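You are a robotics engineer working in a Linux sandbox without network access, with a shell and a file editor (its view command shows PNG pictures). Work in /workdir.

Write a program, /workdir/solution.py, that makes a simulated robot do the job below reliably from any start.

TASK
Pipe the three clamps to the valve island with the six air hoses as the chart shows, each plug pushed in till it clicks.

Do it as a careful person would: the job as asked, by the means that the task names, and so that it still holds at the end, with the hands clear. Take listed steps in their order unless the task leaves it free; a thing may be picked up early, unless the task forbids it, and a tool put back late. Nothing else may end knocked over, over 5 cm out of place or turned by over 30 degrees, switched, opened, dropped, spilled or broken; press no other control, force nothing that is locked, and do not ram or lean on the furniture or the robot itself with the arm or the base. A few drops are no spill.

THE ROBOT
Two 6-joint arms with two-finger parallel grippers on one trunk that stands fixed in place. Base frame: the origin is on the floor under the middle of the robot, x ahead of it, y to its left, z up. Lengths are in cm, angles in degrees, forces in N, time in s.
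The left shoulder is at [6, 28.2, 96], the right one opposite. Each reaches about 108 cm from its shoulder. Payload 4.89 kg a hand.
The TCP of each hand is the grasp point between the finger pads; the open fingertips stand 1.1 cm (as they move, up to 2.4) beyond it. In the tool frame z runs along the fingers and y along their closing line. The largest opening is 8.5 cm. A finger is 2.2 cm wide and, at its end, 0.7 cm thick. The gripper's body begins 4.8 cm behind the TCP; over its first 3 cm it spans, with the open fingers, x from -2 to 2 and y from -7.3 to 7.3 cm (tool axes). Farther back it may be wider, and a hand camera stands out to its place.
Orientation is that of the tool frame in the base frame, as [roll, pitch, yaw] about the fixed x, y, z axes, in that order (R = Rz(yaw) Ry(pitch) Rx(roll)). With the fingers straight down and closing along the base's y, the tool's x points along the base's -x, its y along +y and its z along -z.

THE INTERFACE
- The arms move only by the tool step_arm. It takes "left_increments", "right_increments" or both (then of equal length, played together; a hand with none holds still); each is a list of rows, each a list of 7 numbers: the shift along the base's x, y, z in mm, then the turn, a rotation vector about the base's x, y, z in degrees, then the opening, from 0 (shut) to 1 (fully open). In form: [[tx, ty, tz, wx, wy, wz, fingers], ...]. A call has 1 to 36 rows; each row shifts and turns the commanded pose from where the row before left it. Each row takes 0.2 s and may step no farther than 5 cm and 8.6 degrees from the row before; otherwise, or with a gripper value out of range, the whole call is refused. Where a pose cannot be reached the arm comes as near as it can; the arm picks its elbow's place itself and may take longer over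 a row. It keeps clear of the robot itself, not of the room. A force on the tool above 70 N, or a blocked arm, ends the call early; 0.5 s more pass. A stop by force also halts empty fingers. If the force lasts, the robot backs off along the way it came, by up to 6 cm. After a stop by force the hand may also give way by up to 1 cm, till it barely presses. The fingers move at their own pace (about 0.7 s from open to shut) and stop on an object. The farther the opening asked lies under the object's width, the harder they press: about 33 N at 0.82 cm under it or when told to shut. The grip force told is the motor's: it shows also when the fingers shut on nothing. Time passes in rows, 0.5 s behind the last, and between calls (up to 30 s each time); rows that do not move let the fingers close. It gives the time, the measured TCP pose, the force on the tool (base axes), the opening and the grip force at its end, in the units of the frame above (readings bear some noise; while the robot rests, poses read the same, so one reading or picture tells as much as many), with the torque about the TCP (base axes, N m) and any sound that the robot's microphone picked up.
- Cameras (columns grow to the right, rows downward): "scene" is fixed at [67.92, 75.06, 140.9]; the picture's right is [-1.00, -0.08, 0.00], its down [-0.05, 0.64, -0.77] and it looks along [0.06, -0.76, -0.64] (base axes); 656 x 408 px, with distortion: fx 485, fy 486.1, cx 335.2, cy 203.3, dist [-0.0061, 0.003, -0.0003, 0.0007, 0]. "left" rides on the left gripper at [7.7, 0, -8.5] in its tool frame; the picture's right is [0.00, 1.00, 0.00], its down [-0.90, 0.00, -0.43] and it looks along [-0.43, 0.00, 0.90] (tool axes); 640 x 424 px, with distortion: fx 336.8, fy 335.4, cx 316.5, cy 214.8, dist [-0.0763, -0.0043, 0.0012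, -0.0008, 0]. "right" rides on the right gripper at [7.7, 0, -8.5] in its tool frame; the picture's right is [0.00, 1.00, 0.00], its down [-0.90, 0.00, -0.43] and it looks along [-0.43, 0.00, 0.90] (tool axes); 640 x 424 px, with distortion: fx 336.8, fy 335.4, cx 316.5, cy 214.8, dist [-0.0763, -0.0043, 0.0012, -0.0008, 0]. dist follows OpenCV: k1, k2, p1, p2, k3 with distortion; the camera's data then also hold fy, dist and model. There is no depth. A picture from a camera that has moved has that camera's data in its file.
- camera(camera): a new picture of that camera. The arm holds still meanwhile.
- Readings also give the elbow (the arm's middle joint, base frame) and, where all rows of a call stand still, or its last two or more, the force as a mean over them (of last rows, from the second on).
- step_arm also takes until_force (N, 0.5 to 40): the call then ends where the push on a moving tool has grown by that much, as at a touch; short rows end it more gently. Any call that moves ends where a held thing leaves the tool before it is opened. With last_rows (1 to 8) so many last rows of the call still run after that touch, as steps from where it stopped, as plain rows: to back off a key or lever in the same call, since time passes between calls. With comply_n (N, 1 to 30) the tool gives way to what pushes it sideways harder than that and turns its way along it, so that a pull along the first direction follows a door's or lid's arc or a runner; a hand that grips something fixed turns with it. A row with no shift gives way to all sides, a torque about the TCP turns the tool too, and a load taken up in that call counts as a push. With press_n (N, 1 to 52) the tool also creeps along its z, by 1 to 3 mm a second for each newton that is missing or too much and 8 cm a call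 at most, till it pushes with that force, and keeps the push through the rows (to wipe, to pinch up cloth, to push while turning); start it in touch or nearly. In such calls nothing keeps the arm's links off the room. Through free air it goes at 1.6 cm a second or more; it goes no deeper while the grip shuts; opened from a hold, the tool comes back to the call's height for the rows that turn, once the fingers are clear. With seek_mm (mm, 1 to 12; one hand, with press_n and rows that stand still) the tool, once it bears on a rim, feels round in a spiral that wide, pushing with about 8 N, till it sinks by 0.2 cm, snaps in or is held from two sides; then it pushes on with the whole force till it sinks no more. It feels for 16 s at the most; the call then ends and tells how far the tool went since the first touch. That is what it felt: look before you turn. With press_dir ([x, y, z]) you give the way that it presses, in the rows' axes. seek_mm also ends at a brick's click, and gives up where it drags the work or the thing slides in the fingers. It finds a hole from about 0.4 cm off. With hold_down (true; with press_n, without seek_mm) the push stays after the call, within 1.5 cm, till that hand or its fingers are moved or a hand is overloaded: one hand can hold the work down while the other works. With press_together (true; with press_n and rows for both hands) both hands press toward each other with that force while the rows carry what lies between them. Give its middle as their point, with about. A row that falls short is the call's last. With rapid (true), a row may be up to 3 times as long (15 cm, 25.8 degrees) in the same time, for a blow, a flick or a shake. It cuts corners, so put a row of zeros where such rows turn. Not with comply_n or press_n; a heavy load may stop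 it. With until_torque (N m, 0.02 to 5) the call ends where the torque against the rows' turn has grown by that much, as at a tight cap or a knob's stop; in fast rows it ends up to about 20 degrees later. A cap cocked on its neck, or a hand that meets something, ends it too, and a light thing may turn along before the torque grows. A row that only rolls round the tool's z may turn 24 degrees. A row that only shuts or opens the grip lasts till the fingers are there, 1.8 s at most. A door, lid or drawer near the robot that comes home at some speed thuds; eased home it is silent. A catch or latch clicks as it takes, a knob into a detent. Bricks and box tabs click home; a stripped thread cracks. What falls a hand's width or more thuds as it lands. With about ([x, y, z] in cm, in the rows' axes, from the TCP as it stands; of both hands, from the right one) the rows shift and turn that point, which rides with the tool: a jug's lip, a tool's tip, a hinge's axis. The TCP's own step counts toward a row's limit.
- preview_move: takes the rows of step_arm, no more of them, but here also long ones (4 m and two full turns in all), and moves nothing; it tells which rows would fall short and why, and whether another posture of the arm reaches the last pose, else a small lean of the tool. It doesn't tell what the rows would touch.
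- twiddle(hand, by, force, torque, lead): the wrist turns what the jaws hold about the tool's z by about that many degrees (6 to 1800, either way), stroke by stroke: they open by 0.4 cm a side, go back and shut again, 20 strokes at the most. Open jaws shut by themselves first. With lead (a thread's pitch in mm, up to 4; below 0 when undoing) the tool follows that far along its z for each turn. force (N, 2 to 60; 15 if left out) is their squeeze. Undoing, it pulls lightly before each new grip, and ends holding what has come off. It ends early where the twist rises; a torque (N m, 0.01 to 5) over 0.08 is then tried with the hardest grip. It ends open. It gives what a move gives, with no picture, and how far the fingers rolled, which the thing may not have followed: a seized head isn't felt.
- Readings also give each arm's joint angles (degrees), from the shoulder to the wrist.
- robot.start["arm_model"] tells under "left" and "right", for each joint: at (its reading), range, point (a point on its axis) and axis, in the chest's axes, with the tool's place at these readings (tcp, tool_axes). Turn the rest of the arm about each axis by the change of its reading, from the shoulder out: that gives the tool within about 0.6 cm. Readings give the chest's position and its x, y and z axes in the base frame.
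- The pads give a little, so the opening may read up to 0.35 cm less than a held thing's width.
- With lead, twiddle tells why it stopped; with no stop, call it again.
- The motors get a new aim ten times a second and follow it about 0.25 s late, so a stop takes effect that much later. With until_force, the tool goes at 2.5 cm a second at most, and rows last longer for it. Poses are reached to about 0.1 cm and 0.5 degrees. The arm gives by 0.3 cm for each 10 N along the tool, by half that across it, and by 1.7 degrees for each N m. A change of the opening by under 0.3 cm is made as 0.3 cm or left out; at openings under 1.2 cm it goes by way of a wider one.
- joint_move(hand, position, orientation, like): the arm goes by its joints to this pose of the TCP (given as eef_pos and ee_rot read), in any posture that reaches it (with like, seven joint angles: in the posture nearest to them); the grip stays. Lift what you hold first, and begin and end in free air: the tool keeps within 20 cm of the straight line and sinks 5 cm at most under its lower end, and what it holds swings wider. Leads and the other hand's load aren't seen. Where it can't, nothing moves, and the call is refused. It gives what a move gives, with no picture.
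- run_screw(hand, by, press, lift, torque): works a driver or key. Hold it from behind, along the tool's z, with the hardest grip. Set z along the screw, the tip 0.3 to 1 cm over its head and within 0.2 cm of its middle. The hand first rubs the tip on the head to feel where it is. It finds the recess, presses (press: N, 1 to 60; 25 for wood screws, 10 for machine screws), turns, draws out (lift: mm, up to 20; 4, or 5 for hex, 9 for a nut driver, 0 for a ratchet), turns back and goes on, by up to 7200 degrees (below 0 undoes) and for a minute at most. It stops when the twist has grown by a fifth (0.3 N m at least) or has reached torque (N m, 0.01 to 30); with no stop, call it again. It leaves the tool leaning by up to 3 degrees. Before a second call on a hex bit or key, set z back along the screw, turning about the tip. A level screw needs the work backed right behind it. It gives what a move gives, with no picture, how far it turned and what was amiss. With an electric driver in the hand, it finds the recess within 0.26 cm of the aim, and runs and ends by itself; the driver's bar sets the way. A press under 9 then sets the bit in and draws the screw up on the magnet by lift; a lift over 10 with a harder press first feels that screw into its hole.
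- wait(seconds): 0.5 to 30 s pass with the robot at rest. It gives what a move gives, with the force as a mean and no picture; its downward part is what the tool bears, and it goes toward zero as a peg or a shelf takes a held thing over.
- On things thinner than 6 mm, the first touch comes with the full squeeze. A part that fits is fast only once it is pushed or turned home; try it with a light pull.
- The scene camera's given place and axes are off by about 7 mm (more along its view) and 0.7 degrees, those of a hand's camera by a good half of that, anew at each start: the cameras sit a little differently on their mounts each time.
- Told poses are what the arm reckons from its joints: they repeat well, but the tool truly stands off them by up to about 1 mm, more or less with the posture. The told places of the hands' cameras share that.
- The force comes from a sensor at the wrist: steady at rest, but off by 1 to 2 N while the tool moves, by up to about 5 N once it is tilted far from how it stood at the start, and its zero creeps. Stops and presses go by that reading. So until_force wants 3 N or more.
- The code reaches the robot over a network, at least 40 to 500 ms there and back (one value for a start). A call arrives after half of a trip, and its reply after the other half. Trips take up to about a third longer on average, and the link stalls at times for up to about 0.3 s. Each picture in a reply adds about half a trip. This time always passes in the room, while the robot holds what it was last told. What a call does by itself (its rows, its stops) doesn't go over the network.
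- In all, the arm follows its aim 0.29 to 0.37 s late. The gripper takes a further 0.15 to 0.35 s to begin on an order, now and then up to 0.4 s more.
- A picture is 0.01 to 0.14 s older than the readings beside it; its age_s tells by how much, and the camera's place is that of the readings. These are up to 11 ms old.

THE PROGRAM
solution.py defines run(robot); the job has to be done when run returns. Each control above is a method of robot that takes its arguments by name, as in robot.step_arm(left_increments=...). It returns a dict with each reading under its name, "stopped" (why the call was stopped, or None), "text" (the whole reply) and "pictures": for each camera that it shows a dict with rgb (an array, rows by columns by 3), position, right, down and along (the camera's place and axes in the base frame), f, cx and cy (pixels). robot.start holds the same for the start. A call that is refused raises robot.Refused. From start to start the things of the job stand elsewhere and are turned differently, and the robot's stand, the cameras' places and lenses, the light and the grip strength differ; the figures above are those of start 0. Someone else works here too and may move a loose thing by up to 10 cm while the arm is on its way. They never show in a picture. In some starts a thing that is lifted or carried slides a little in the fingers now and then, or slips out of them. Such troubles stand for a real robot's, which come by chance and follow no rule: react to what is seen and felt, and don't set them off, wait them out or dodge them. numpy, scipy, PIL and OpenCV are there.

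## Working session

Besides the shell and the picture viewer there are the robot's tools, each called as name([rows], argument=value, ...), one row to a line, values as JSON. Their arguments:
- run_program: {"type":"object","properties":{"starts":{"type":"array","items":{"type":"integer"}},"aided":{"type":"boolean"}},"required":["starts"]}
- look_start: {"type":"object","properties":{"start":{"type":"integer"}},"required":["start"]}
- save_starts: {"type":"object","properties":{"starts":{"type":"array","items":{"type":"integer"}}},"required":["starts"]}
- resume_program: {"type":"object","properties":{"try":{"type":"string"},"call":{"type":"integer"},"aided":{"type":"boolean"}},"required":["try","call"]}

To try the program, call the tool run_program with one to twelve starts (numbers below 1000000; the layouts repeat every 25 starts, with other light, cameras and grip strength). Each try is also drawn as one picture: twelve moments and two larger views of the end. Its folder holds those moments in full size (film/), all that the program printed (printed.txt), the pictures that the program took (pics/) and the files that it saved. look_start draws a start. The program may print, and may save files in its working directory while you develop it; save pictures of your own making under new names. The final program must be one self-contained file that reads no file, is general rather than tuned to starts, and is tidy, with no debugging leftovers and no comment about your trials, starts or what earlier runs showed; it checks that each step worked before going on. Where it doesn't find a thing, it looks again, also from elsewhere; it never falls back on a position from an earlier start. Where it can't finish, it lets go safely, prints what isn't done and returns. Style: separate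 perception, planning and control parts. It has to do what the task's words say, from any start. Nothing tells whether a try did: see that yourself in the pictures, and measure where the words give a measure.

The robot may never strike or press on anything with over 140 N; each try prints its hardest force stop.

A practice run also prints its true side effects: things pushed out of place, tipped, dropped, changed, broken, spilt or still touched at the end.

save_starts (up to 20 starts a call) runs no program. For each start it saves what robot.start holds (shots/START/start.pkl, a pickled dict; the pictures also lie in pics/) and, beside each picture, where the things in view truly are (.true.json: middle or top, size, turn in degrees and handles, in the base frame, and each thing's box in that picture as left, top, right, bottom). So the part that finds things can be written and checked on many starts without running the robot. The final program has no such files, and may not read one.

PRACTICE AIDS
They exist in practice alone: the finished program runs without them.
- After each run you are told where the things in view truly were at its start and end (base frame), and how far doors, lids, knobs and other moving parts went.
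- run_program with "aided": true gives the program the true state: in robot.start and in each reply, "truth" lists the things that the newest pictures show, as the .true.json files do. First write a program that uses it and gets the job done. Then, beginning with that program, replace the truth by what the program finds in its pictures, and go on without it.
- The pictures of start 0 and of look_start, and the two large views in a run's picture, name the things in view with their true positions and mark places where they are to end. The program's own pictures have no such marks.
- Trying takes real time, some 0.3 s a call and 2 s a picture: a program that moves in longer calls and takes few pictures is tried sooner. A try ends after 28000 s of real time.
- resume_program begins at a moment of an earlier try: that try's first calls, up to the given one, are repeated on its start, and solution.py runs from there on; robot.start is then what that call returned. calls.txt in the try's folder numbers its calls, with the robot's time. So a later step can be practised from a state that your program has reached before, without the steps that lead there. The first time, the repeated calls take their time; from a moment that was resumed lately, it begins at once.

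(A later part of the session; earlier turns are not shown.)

View /workdir/v/a.png

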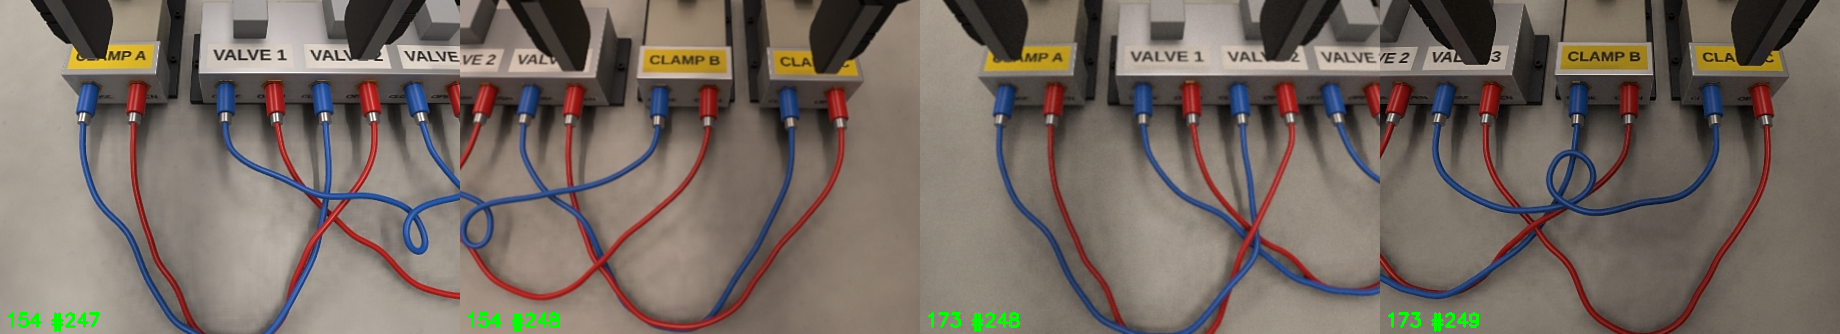

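```bash
cd /workdir && cp -r src dev/src_030 && dev/build.sh final && cat src/20_view.py src/30_ports.py src/35_chart.py
```

```text
2138 solution.py
# ======================================================================================
# Perception
# ======================================================================================

class View:
    """A hand camera's picture. `mount` (shift and turn, in camera axes) corrects its told pose."""

    def __init__(self, picture, hand, mount):
        self.hand, self.mount = hand, mount
        self.rgb = np.asarray(picture["rgb"])
        self.told_position = np.array(picture["position"], float)
        axes = np.array([picture["right"], picture["down"], picture["along"]], float).T
        self.told_axes = Rotation.from_matrix(axes).as_matrix()
        self.focal = np.array([picture["f"], picture.get("fy", picture["f"])], float)
        self.centre = np.array([picture["cx"], picture["cy"]], float)
        self.distortion = np.array(picture.get("dist", np.zeros(5)), float)

    @property
    def position(self):
        return self.told_position + self.told_axes @ self.mount[:3]

    @property
    def axes(self):
        return self.told_axes @ turn(self.mount[3:])

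    def project(self, points):
        """Pixels of base-frame points; far outside the picture for points that it cannot show."""
        local = (np.asarray(points) - self.position) @ self.axes
        depth = np.maximum(local[..., 2], 1e-3)
        x, y = local[..., 0] / depth, local[..., 1] / depth
        k1, k2, p1, p2, k3 = self.distortion
        r2 = x * x + y * y
        bounded = np.minimum(r2, 2.5)
        gain = 1 + bounded * (k1 + bounded * (k2 + bounded * k3))
        u = x * gain + 2 * p1 * x * y + p2 * (r2 + 2 * x * x)
        v = y * gain + p1 * (r2 + 2 * y * y) + 2 * p2 * x * y
        pixels = np.stack([u, v], axis=-1) * self.focal + self.centre
        return np.where((r2 < 2.5)[..., None], pixels, -999.0)

    def local_rays(self, pixels):
        matrix = np.array([[self.focal[0], 0, self.centre[0]], [0, self.focal[1], self.centre[1]], [0, 0, 1]])
        flat = np.asarray(pixels, float).reshape(-1, 1, 2)
        xy = cv2.undistortPointsIter(flat, matrix, self.distortion, None, None, (cv2.TERM_CRITERIA_COUNT, 12, 0))
        rays = np.concatenate([xy[:, 0], np.ones((len(flat), 1))], axis=1)
        return unit(rays).reshape(np.shape(pixels)[:-1] + (3,))

    def rays(self, pixels):
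        return self.local_rays(pixels) @ self.axes.T

    def on_plane(self, pixels, point, normal=UP):
        rays = self.rays(pixels)
        return self.position + rays * (((point - self.position) @ normal) / (rays @ normal))[..., None]

    @staticmethod
    def sample(image, pixels, outside=0.0):
        flat = np.asarray(pixels, np.float32).reshape(-1, 2)
        padded = np.zeros((-(-max(len(flat), 1) // 1024), 1024, 2), np.float32)
        padded.reshape(-1, 2)[:len(flat)] = flat
        values = cv2.remap(image, padded, None, cv2.INTER_LINEAR, borderValue=outside)
        return values.reshape(-1)[:len(flat)].reshape(np.shape(pixels)[:-1])

    def at(self, image, points, outside=0.0):
        return self.sample(image, self.project(points), outside)

    def frames(self, point):
        pixel = self.project(point)
        return (pixel > 0).all() and (pixel < self.rgb.shape[1::-1]).all()

    def shows(self, points):
        return self.at(self.hidden, points, outside=1.0) < 0.5

    @cached_property
    def balanced(self):
        """The colour planes, scaled so that the grey bench top is 1 in each."""
        image = cv2.GaussianBlur(self.rgb.astype(np.float32), (0, 0), 0.6)
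        bench = np.median(image[:int(0.6 * len(image)):4, ::4].reshape(-1, 3), axis=0)
        return cv2.split(image / np.maximum(bench, 8.0))

    @cached_property
    def brightness(self):
        return sum(self.balanced) / 3

    @cached_property
    def tint(self):
        """How strongly each pixel leans to a colour, whatever light falls on it: 0 for grey."""
        r, g, b = self.balanced
        return {"red": (r - np.maximum(g, b)) / (r + 0.15),
                "blue": (b - r) / (b + 0.15),
                "yellow": (np.minimum(r, g) - b) / (g + 0.15)}

    @cached_property
    def paint(self):
        """How surely each pixel shows a hose or a plug body of a colour, from 0 to 1."""
        return {colour: ramp(self.tint[colour], 0.18, 0.42) for colour in COLOURS}

    @cached_property
    def painted(self):
        """Either colour, and the grey seams where the two meet."""
        either = np.maximum(*self.paint.values())
        seams = [cv2.dilate(paint, np.ones((7, 7), np.uint8)) for paint in self.paint.values()]
        closed = cv2.morphologyEx(either, cv2.MORPH_CLOSE, np.ones((5, 5), np.uint8))
        return np.maximum(either, np.min([*seams, closed], axis=0))

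    @cached_property
    def likely(self):
        """The paint of a colour, and a good part of whatever may lie over it."""
        return {colour: paint + 0.6 * (self.painted - paint) for colour, paint in self.paint.items()}

    @cached_property
    def unsure(self):
        """1 wherever a plug or a hose may be, as far as this picture tells."""
        return np.maximum(cv2.dilate(self.painted, np.ones((3, 3), np.uint8)), self.hidden)

    @cached_property
    def hidden(self):
        """1 where the gripper's own dark fingers fill the picture."""
        dark = (self.brightness < 0.42) & (np.maximum(self.tint["red"], self.tint["blue"]) < 0.25)
        dark[:int(0.56 * len(dark))] = False
        dark = cv2.morphologyEx(dark.astype(np.uint8), cv2.MORPH_OPEN, np.ones((11, 11), np.uint8))
        labels = cv2.connectedComponents(dark)[1]
        fingers = np.isin(labels, [k for k in np.unique(labels[-1]) if k])
        return cv2.dilate(fingers.astype(np.float32), np.ones((5, 5), np.uint8))


# ---- ports ---------------------------------------------------------------------------

@dataclass
class Ring:
    """A round patch of colour in a picture, which may be the collar of a port."""
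    view: View
    colour: str
    pixel: np.ndarray
    span: float

    def fits(self, point):
        diameter = self.span * np.linalg.norm(point - self.view.position)
        return 0.65 < diameter / RING_DIAMETER < 1.4


@dataclass(eq=False)
class Port:
    colour: str
    position: np.ndarray
    axis: np.ndarray = None


def find_rings(view):
    rings = []
    height, width = view.rgb.shape[:2]
    for colour, level in (("blue", 0.2), ("red", 0.3)):
        tint = view.tint[colour]
        outlines = cv2.findContours((tint > level).astype(np.uint8), cv2.RETR_EXTERNAL, cv2.CHAIN_APPROX_NONE)[0]
        for outline in outlines:
            x, y, w, h = cv2.boundingRect(outline)
            if min(w, h) < 5 or max(w, h) > 70 or min(x, y, width - x - w, height - y - h) < 4:
                continue
            window = np.s_[y - 3:y + h + 3, x - 3:x + w + 3]
            disc = np.zeros((h + 6, w + 6), np.uint8)
            cv2.drawContours(disc, [outline], 0, 1, cv2.FILLED, offset=(3 - x, 3 - y))
            shape = cv2.moments(disc)
            small, large = np.linalg.eigvalsh([[shape["mu20"], shape["mu11"]], [shape["mu11"], shape["mu02"]]])
            roundness = shape["m00"] ** 2 / (4 * np.pi * np.sqrt(max(small * large, 1e-9)))
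            if roundness < 0.95 or large > 7 * small or view.hidden[window].any():
                continue
            soft = ramp(tint[window], level - 0.08, level + 0.08) * cv2.dilate(disc, np.ones((3, 3), np.uint8))
            mass = cv2.moments(np.maximum(soft, cv2.erode(disc, np.ones((3, 3), np.uint8))).astype(np.float32))
            pixel = np.array([mass["m10"], mass["m01"]]) / mass["m00"] + (x - 3, y - 3)
            rays = view.local_rays(outline[:, 0])
            span = np.linalg.norm(rays[:, None] - rays[None], axis=-1).max() + 0.7 / view.focal[0]
            rings.append(Ring(view, colour, pixel, span))
    return rings


def meeting_point(first, second):
    """Where the rays to two rings pass closest, and by how much they miss."""
    rays = np.array([ring.view.rays(ring.pixel) for ring in (first, second)])
    origins = np.array([ring.view.position for ring in (first, second)])
    ranges = np.linalg.lstsq(rays.T * (1, -1), origins[1] - origins[0], rcond=None)[0]
    ends = origins + np.maximum(ranges, 0)[:, None] * rays
    return ends.mean(axis=0), np.linalg.norm(ends[0] - ends[1])


def find_port_row(rings):
    """The longest level row of rings that two views of one camera agree on: its middle and direction."""
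    points, colours = [], []
    for first, second in itertools.combinations(rings, 2):
        if first.colour == second.colour and first.view.hand == second.view.hand and first.view is not second.view:
            point, miss = meeting_point(first, second)
            parallax = np.linalg.norm(unit(point - first.view.position) - unit(point - second.view.position))
            if miss < 0.6 and parallax > 0.15 and first.fits(point) and second.fits(point):
                points.append(point)
                colours.append(first.colour)
    points, colours, best = np.array(points), np.array(colours), []
    for a, b in itertools.combinations(range(len(points)), 2):
        along = (points[b] - points[a]) * (1, 1, 0)
        if np.linalg.norm(along) < 7 or abs(unit(along)[1]) < 0.7:
            continue
        offsets = points - (points[a] + points[b]) / 2
        near = np.linalg.norm(np.cross(offsets, unit(along)), axis=1) < 1.3
        blue, red = points[near & (colours == "blue")], points[near & (colours == "red")]
        paired = abs(np.linalg.norm(blue[:, None] - red[None], axis=-1) - PORT_PITCH) < 0.8
        row = [*blue[paired.any(axis=1)], *red[paired.any(axis=0)]]
        best = max(best, row, key=len)
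    if len(best) < 5:
        return None
    best = np.array(best)
    slope = np.polyfit(best[:, 1], best[:, 0], 1)[0]
    across = unit(np.array([slope, 1.0, 0.0]))
    middle = best.mean(axis=0)
    reach = (best - middle) @ across
    return middle + across * (reach.max() + reach.min()) / 2, across


def gather_ports(rings, middle, across, slack):
    """Group the rings that lie on the row into ports, from left to right, each with its sightings."""
    sightings = []
    for ring in rings:
        ray, origin = ring.view.rays(ring.pixel), ring.view.position
        reach, place = np.linalg.lstsq(np.array([ray, -across]).T, middle - origin, rcond=None)[0]
        point = middle + place * across
        if reach > 0 and np.linalg.norm(origin + reach * ray - point) < slack and ring.fits(point):
            sightings.append((place, ring))
    ports = []
    for colour in COLOURS:
        own = sorted((s for s in sightings if s[1].colour == colour), key=lambda s: s[0])
        breaks = np.flatnonzero(np.diff([place for place, _ in own]) > 2.0) + 1
        for group in np.split(np.arange(len(own)), breaks):
            if len(group) >= 2:
                place = np.median([own[k][0] for k in group])
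                ports.append((Port(colour, middle + place * across), [own[k][1] for k in group]))
    return sorted(ports, key=lambda entry: -entry[0].position @ across)


def adjust_ports_and_mounts(gathered, mounts):
    """Bundle adjustment: refines the ports' places and each camera's seat on its hand, in place."""
    rings = [ring for _, seen in gathered for ring in seen]
    views = list({id(ring.view): ring.view for ring in rings}.values())
    port_of = np.array([k for k, (_, seen) in enumerate(gathered) for _ in seen])
    view_of = np.array([views.index(ring.view) for ring in rings])
    hand_of = np.array([HANDS.index(ring.view.hand) for ring in rings])
    rays = np.array([ring.view.local_rays(ring.pixel) for ring in rings])
    origins = np.array([ring.view.told_position for ring in rings])
    axes = np.array([ring.view.told_axes for ring in rings])
    count = len(gathered)

    def unpack(x):
        return x[:12].reshape(2, 6), x[12:12 + 3 * count].reshape(-1, 3), x[12 + 3 * count:].reshape(-1, 3)

    def misfit(x):
        seats, places, wander = unpack(x)
        local = np.einsum("nij,ni->nj", axes, places[port_of] - origins - wander[view_of]) - seats[hand_of, :3]
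        local = np.einsum("nij,ni->nj", turn(seats[:, 3:])[hand_of], local)
        error = (unit(local) - rays) / 0.0007
        error /= (1 + (error ** 2).sum(axis=1, keepdims=True) / 4) ** 0.35
        spread = places - places.mean(axis=0)
        off_line = spread[:, 0] - spread[:, 1] * (spread[:, 0] @ spread[:, 1]) / (spread[:, 1] @ spread[:, 1])
        return np.concatenate([error.ravel(), seats.ravel() / 0.4, wander.ravel() / 0.04,
                               spread[:, 2] / 0.05, off_line / 0.1])

    start = np.concatenate([mounts[hand] for hand in HANDS] + [port.position for port, _ in gathered]
                           + [np.zeros(3 * len(views))])
    seats, places, _ = unpack(least_squares(misfit, start, method="lm", ftol=1e-4, x_scale=0.1).x)
    for hand, seat in zip(HANDS, seats):
        mounts[hand][:] = seat
    across = unit(np.array([np.polyfit(places[:, 1], places[:, 0], 1)[0], 1.0, 0.0]))
    for (port, _), place in zip(gathered, places):
        port.position, port.axis = place, np.cross(across, UP)
    return places.mean(axis=0), across


def locate_ports(views, mounts):
    """All ports that the views show, from left to right; calibrates the cameras on the way."""
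    rings = [ring for view in views for ring in find_rings(view)]
    row = find_port_row(rings)
    if row is None:
        return []
    for slack in (1.4, 0.4):
        gathered = gather_ports(rings, *row, slack)
        if len(gathered) < 4:
            return []
        row = adjust_ports_and_mounts(gathered, mounts)
    return [port for port, _ in gathered]


def find_fall(profiles, steps, level):
    """Along each profile, the step nearest to zero at which it falls below `level`, and whether it does."""
    falls = (profiles[:, :-1] >= level) & (profiles[:, 1:] < level)
    index = np.argmin(np.where(falls, abs(steps[:-1]), np.inf), axis=1)
    rows = np.arange(len(profiles))
    inner, outer = profiles[rows, index], profiles[rows, index + 1]
    return steps[index] + (steps[1] - steps[0]) * (inner - level) / np.maximum(inner - outer, 1e-6), falls.any(axis=1)


def sight_port(view, port):
    """Where a close picture puts a free port on its block's face; its known place if the collar is hidden."""
    angles = np.linspace(0, 2 * np.pi, 32, endpoint=False)
    plane = np.array([np.cross(UP, port.axis), UP])
    outward = np.column_stack([np.cos(angles), np.sin(angles)])
    steps = np.linspace(-0.3, 0.3, 31)
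    shift = np.zeros(2)
    for _ in range(2):
        lines = port.position + (shift + outward[:, None] * (RING_DIAMETER / 2 + steps)[:, None]) @ plane
        profiles = view.at(view.tint[port.colour], lines)
        inside, outside = np.percentile(profiles[:, :12], 80), max(np.median(profiles[:, 22:]), 0.0)
        offsets, found = find_fall(profiles, steps, (inside + outside) / 2)
        if found.sum() < 14 or inside - outside < 0.12:
            return port.position
        fit = least_squares(lambda x: np.append(outward[found] @ x[:2] + x[2] - offsets[found], x[2] / 2),
                            np.zeros(3), loss="cauchy", f_scale=0.03)
        shift += fit.x[:2]
    return port.position + shift @ plane


# ---- chart and labels ----------------------------------------------------------------

PRINT_STEP = 0.07
CHART_LEAN = 35.0


@dataclass(eq=False)
class Label:
    """The name on a block: its ink, whether it is on yellow as a clamp's is, and the ports that it stands over."""
    ink: np.ndarray
    on_yellow: bool
    ports: tuple


def rectangle(middle, right, down, width, height):
    """The points of a rectangle in space, row by row."""
    columns, rows = np.meshgrid(*(np.arange(-size / 2, size / 2, PRINT_STEP) for size in (width, height)))
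    return middle + columns[..., None] * right + rows[..., None] * down


def ink_at(view, points):
    """How much darker than its ground the picture is at a grid of points."""
    grey = view.at(view.rgb.max(axis=2).astype(np.float32), points)
    ground = cv2.morphologyEx(grey, cv2.MORPH_CLOSE, np.ones((15, 15), np.uint8))
    return cv2.GaussianBlur(1 - (grey + 1) / (ground + 1), (0, 0), 1.0)


def read_label(views, row, ports):
    """The label over a pair of ports, from the sharpest picture that shows it."""
    middle = (ports[0].position + ports[1].position) / 2 + LABEL_PLACE[0] * row.axis + LABEL_PLACE[1] * UP
    points = rectangle(middle, -row.across, -row.axis, *LABEL_SIZE)
    views = [view for view in views if view.shows(points[::3, ::3]).all()]
    if not views:
        return None
    view = min(views, key=lambda view: ((view.position - middle) ** 2).sum() / (view.position - middle)[2])
    return Label(ink_at(view, points), view.at(view.tint["yellow"], points).mean() > 0.25, ports)


def find_names(chart, labels):
    """Where the chart prints names like those on these labels, from the top down, each as a map from label to chart."""
    pattern = np.mean([label.ink for label in labels], axis=0)
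    scales = np.geomspace(1.1, 2.0, 17)
    scores = np.full((len(scales), *chart.shape), -1.0)
    for score, scale in zip(scores, scales):
        match = cv2.matchTemplate(chart, cv2.resize(pattern, None, fx=scale, fy=scale), cv2.TM_CCOEFF_NORMED)
        score[:match.shape[0], :match.shape[1]] = match
    maps = []
    for _ in labels:
        k, y, x = np.unravel_index(scores.argmax(), scores.shape)
        maps.append(np.array([[scales[k], 0, x], [0, scales[k], y]], np.float32))
        scores[:, max(y - 2 * len(pattern), 0):y + 2 * len(pattern)] = -1
    return sorted(maps, key=lambda warp: warp[1, 2])


def last_letter_likeness(chart, warp, label):
    """Lays a label over a name in the chart, and tells how well their last letters agree."""
    criteria = (cv2.TERM_CRITERIA_COUNT | cv2.TERM_CRITERIA_EPS, 25, 1e-4)
    try:
        warp = cv2.findTransformECC(label.ink, chart, warp.copy(), cv2.MOTION_AFFINE, criteria, None, 3)[1]
    except cv2.error:
        return 0.0
    name = cv2.warpAffine(chart, warp, label.ink.shape[::-1], flags=cv2.INTER_LINEAR | cv2.WARP_INVERSE_MAP)
    last = np.s_[:, int(0.8 * name.shape[1]):]
    return np.corrcoef(name[last].ravel(), label.ink[last].ravel())[0, 1]


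def read_column(chart, labels):
    """The labels in the order in which the chart lists them; None if that is not clear."""
    scores = np.array([[last_letter_likeness(chart, warp, label) for label in labels]
                       for warp in find_names(chart, labels)])
    orders = sorted(itertools.permutations(range(len(labels))), key=lambda order: -np.trace(scores[:, order]))
    best, second = (np.diag(scores[:, order]) for order in orders[:2])
    return [labels[k] for k in orders[0]] if best.min() > 0.6 and best.sum() - second.sum() > 0.1 else None


def read_piping(chart_view, label_views, row, ports):
    """The port that each port must be joined to; None if the pictures do not tell."""
    labels = [read_label(label_views, row, pair) for pair in zip(ports[::2], ports[1::2])]
    if None in labels or 2 * sum(label.on_yellow for label in labels) != len(labels):
        return None
    down = -direction(row.heading, 90 - CHART_LEAN)
    chart = ink_at(chart_view, rectangle(row.origin + 15 * row.axis - 13 * down, -row.across, down, 66, 34))
    valves, clamps = (read_column(chart, [label for label in labels if label.on_yellow == yellow])
                      for yellow in (False, True))
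    if valves is None or clamps is None:
        return None
    links = [(a, b) for valve, clamp in zip(valves, clamps)
             for a in valve.ports for b in clamp.ports if a.colour == b.colour]
    return dict(links + [link[::-1] for link in links])
```

```bash
cd /workdir && cat src/40_plugs.py; python3 -m pyflakes solution.py 2>&1 | head; grep -n -i -E "open\(|pickle|truth|debug|trial|start [0-9]|TODO" solution.py
```

```text
# ---- plugs ---------------------------------------------------------------------------

LEAD_STEP = 0.25


@dataclass(eq=False)
class Plug:
    """A plug by the middle of its coloured body and its axis, which points to the nipple."""
    colour: str
    centre: np.ndarray
    axis: np.ndarray
    score: float = 1.0
    port: Port = None
    clicked: bool = False

    @property
    def heading(self):
        return heading_of(self.axis)

    @property
    def tip(self):
        return self.along(BODY_LENGTH / 2 + NIPPLE_LENGTH)

    @property
    def tail(self):
        return self.along(-BODY_LENGTH / 2 - FERRULE_LENGTH)

    def along(self, stations):
        """The points on the axis that lie this far ahead of the middle."""
        return self.centre + np.multiply.outer(stations, self.axis)

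    def coincides(self, other):
        return self.colour == other.colour and np.linalg.norm(self.centre - other.centre) < 0.7


def seated_plug(port, gap=0.0):
    return Plug(port.colour, port.position - port.axis * (BODY_LENGTH / 2 + gap), port.axis)


def facing_axes(view, centre, axis):
    """Two unit vectors across a plug's axis: towards the camera, and sideways to it."""
    side = unit(np.cross(axis, view.position - centre))
    return np.cross(side, axis), side


def plug_likeness(view, colour, centres, axes):
    """How well plugs at these poses match the picture: a coloured body between two steel ends."""
    near, side = facing_axes(view, centres, axes)
    half = BODY_LENGTH / 2

    def share(image, stations, radius, angles):
        t, a = (grid.ravel() for grid in np.meshgrid(stations, np.radians(angles)))
        frame = np.stack([axes, near, side], axis=-2)
        offsets = np.stack([t, radius * np.cos(a), radius * np.sin(a)], axis=-1)
        return view.at(image, centres[..., None, :] + offsets @ frame).mean(axis=-1)

    own, likely = view.paint[colour], view.likely[colour]
    body = share(likely, np.linspace(0.25 - half, half - 0.25, 5), BODY_RADIUS, (-52, -20, 20, 52))
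    ferrule = share(own, [-half - 0.5 * FERRULE_LENGTH], FERRULE_RADIUS, (-50, 0, 50))
    nose = share(own, [half + 0.35, half + 0.7], BODY_RADIUS, (-45, 0, 45))
    flanks = share(own, (-0.9, 0.0, 0.9), BODY_RADIUS + 0.4, (-90, 90))
    hose = share(likely, -half - FERRULE_LENGTH - np.array([0.45, 0.8, 1.15]), HOSE_RADIUS, [0])
    return body - 0.35 * ferrule - 0.35 * nose - 0.3 * flanks + 0.25 * (hose - 1)


def find_lead(view, plug):
    """Points along the first stretch of a plug's hose, LEAD_STEP apart, and how well the picture bears them out."""
    kinks, bends = (grid.reshape(-1, 1) for grid in np.meshgrid(np.arange(-8, 8.1, 2), np.arange(-9, 9.1, 0.75)))
    lengths = np.arange(0, 6, LEAD_STEP)
    ways = direction(plug.heading + 180 + kinks + bends * lengths)
    sag = (BODY_RADIUS - HOSE_RADIUS) * ramp(lengths, 0.5, 6)[:, None] * UP
    leads = plug.tail + LEAD_STEP * (np.cumsum(ways, axis=1) - ways) - sag
    shares = np.mean([view.at(view.likely[plug.colour], leads + side * np.cross(UP, ways), outside=0.5)
                      for side in (-0.2, 0, 0.2)], axis=0)
    scores = np.average(shares, axis=1, weights=8 - lengths) - 0.004 * (abs(kinks) + abs(bends))[:, 0]
    return leads[scores.argmax()], scores.max()


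def outline_of(view, plug):
    """Points on the edge of a plug's coloured body, with their outward directions."""
    near, side = facing_axes(view, plug.centre, plug.axis)
    sight = view.position - plug.centre
    graze = BODY_RADIUS / (sight @ near)
    points, outward = [], []
    for sign in (-1, 1):
        rim = graze * near + sign * np.sqrt(1 - graze ** 2) * side
        for station in np.linspace(-0.25, 0.4, 7) * BODY_LENGTH:
            points.append(plug.centre + station * plug.axis + BODY_RADIUS * rim)
            outward.append(rim)
    for sign, stub in ((-1, FERRULE_RADIUS), (1, NIPPLE_RADIUS)):
        radius = stub if sign * (sight @ plug.axis) > BODY_LENGTH / 2 else BODY_RADIUS
        for angle in np.radians([-36, -18, 0, 18, 36]):
            points.append(plug.centre + sign * (BODY_LENGTH / 2 - BODY_BEVEL) * plug.axis
                          + radius * (np.cos(angle) * near + np.sin(angle) * side))
            outward.append(sign * plug.axis)
    return np.array(points), np.array(outward)


def find_edges(view, plug, reach):
    """Where the body's colour ends along each outward line: pixels, image normals, and which were found."""
    points, outward = outline_of(view, plug)
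    pixels = view.project(points)
    normals = unit(view.project(points + 0.1 * outward) - pixels)
    scale = view.focal[0] / np.linalg.norm(plug.centre - view.position)
    steps = np.linspace(-1, 1, 41) * max(3.0, reach * scale)
    lines = pixels[:, None] + steps[:, None] * normals[:, None]
    profiles = view.sample(view.tint[plug.colour], lines)
    offsets, found = find_fall(profiles, steps, 0.55 * max(np.percentile(profiles[:, :15], 75), 0.4))
    return pixels + offsets[:, None] * normals, normals, found


def fit_plug(views, guess, spread, frame=None, start=(0, 0, 0, 0, 0), width_slack=0.6):
    """Fits a plug's pose to the edges of its body.

    `spread` says how far the guess may be off: along the three axes of `frame` (by default ahead,
    sideways and up), in heading and in pitch. The fit begins at the offsets `start`. The body may seem
    `width_slack` pixels too wide or narrow. The result's score is the share of edges that agree.
    """
    if frame is None:
        frame = turn([0, 0, guess.heading])
    on_side = np.arange(24) < 14

    def posed(x):
        axis = turn(frame[:, 2] * x[3]) @ turn(frame[:, 1] * -x[4]) @ guess.axis
        return Plug(guess.colour, guess.centre + frame @ x[:3], axis)

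    def errors(x, edges):
        plug, swell = posed(x), np.where(on_side, x[5], x[6])
        misses = [(((view.project(outline_of(view, plug)[0]) - pixels) * normals).sum(axis=1) + swell)[found]
                  for view, (pixels, normals, found) in zip(views, edges)]
        return np.concatenate(misses)

    x, prior = np.array([*start, 0.0, 0.0]), np.array([*spread, width_slack, 0.6])
    for reach in (0.6, 0.35):
        edges = [find_edges(view, posed(x), reach) for view in views]
        for _ in range(3):
            error = errors(x, edges)
            slope = np.array([(errors(x + step, edges) - error) / 0.01 for step in 0.01 * np.eye(len(x))]).T
            weight = 1 / (0.7 ** 2 + error ** 2 / 2)
            x = x - np.linalg.solve(slope.T * weight @ slope + np.diag(prior ** -2),
                                    slope.T * weight @ error + x / prior ** 2)
    plug = posed(x)
    plug.score = (abs(errors(x, edges)) < 1.5).sum() / (len(on_side) * len(views))
    return plug


def find_plugs(view, axis_height, allowed):
    """The plugs that lie on the bench in a picture, where `allowed` (a test of points) lets them be."""
    depth = cv2.distanceTransform((view.painted > 0.5).astype(np.uint8), cv2.DIST_L2, 5)
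    rows, columns = np.nonzero(depth >= 2.0)
    if not len(rows):
        return []
    points = view.on_plane(np.stack([columns, rows], axis=1), UP * axis_height)
    sight = points - view.position
    ranges = np.linalg.norm(sight, axis=1)
    keep = (depth[rows, columns] * ranges / view.focal[0] > 0.47) & (sight @ view.axes[:, 2] > 0) & (ranges < 75)
    points = points[keep & allowed(points)]
    points = np.unique(np.round(points / 0.25) * 0.25 * (1, 1, 0) + UP * axis_height, axis=0)
    headings = np.arange(-180.0, 180.0, 10.0)
    found = []
    for colour in COLOURS:
        nearby = cv2.dilate(view.paint[colour], np.ones((9, 9), np.uint8))
        spots = points[view.at(nearby, points) > 0.5]
        if not len(spots):
            continue
        centres, axes = np.broadcast_arrays(spots[:, None], direction(headings)[None])
        scores = plug_likeness(view, colour, centres, axes)
        found += [Plug(colour, spots[k], direction(headings[scores[k].argmax()]), scores[k].max())
                  for k in np.flatnonzero(scores.max(axis=1) > 0.45)]
    plugs = []
    for plug in sorted(found, key=lambda p: -p.score):
        if all(abs((plug.centre - p.centre) @ p.axis) > 2.4
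               or np.linalg.norm(np.cross(plug.centre - p.centre, p.axis)) > 1.2 for p in plugs):
            plugs.append(plug)
    for plug in plugs:
        fitted = fit_plug([view], plug, (0.3, 0.2, 0.001, 8.0, 0.01))
        plug.centre, plug.axis = fitted.centre, fitted.axis
        if find_lead(view, Plug(plug.colour, plug.centre, -plug.axis))[1] > find_lead(view, plug)[1] + 0.1:
            plug.axis = -plug.axis
    return plugs


def find_held_plug(view, expected, tool):
    """The plug between the fingers, which may have slid or swung from where it was gripped; None if it is gone."""
    hinge = tool.axes[:, 1]
    frame = np.column_stack([expected.axis, hinge, np.cross(expected.axis, hinge)])
    ahead, swing = (grid.ravel() for grid in np.meshgrid(np.arange(-2.4, 2.0, 0.1), np.arange(-30, 41, 5.0)))
    scores = plug_likeness(view, expected.colour, expected.centre + ahead[:, None] * expected.axis,
                           turn(-swing[:, None] * hinge) @ expected.axis)
    best = np.argmax(scores - 0.03 * abs(ahead) - 0.001 * abs(swing))
    fits = [fit_plug([view], expected, (0.25, 0.15, 0.06, 0.5, 1.0), frame, width_slack=3),
            fit_plug([view], expected, (0.4, 0.15, 0.2, 0.5, 15.0), frame, (ahead[best], 0, 0, 0, swing[best]), 3)]
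    plug = fits[1] if fits[1].score > fits[0].score + 0.1 else fits[0]
    hose = view.at(view.likely[plug.colour], plug.tail - np.array([0.3, 0.55, 0.8])[:, None] * plug.axis).mean()
    return plug if plug.score > 0.55 and hose > 0.5 else None


def find_raised_plug(views, plug):
    """A plug's pose from several pictures if they agree that it lies on something, else the plug as it is."""
    fitted = fit_plug(views, plug, (0.3, 0.2, 0.4, 3.0, 8.0))
    raised = fitted.centre[2] > plug.centre[2] + 0.25
    return fitted if raised and fitted.score > 0.7 else plug


def find_seat_gap(views, port):
    """How far the plug in a port stands out from its seat; None if there is no plug."""
    gaps = np.arange(-0.1, NIPPLE_LENGTH + 0.3, 0.05)
    centres = seated_plug(port).centre - gaps[:, None] * port.axis
    axes = np.broadcast_to(port.axis, centres.shape)
    scores = np.mean([plug_likeness(view, port.colour, centres, axes) for view in views], axis=0)
    if scores.max() < 0.45:
        return None
    fitted = fit_plug(views, seated_plug(port, gaps[scores.argmax()]), (0.3, 0.1, 0.02, 1.0, 1.0))
    return (seated_plug(port).centre - fitted.centre) @ port.axis


def find_bench_height(views, row, allowed):
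    """The height of the bench top, from the plugs that lie on it, seen in two pictures."""
    depth, lateral = np.meshgrid(np.arange(-30, -3, 0.3), np.arange(-30, 30, 0.15))
    heights = row.origin[2] - np.arange(0.5, 9.0, 0.15)
    agreement = [np.prod([view.at(view.painted, row.point(depth, lateral, height)) for view in views], axis=0).sum()
                 for height in heights]
    rough = heights[np.argmax(agreement)] + BODY_RADIUS - HOSE_RADIUS
    fits = [fit_plug(views, plug, (0.5, 0.5, 0.5, 8.0, 0.01))
            for view in views for plug in find_plugs(view, rough, allowed)]
    heights = [plug.centre[2] for plug in fits if plug.score > 0.8]
    return np.median(heights) - BODY_RADIUS if len(heights) >= 3 else None
python3.13: No module named pyflakes
```

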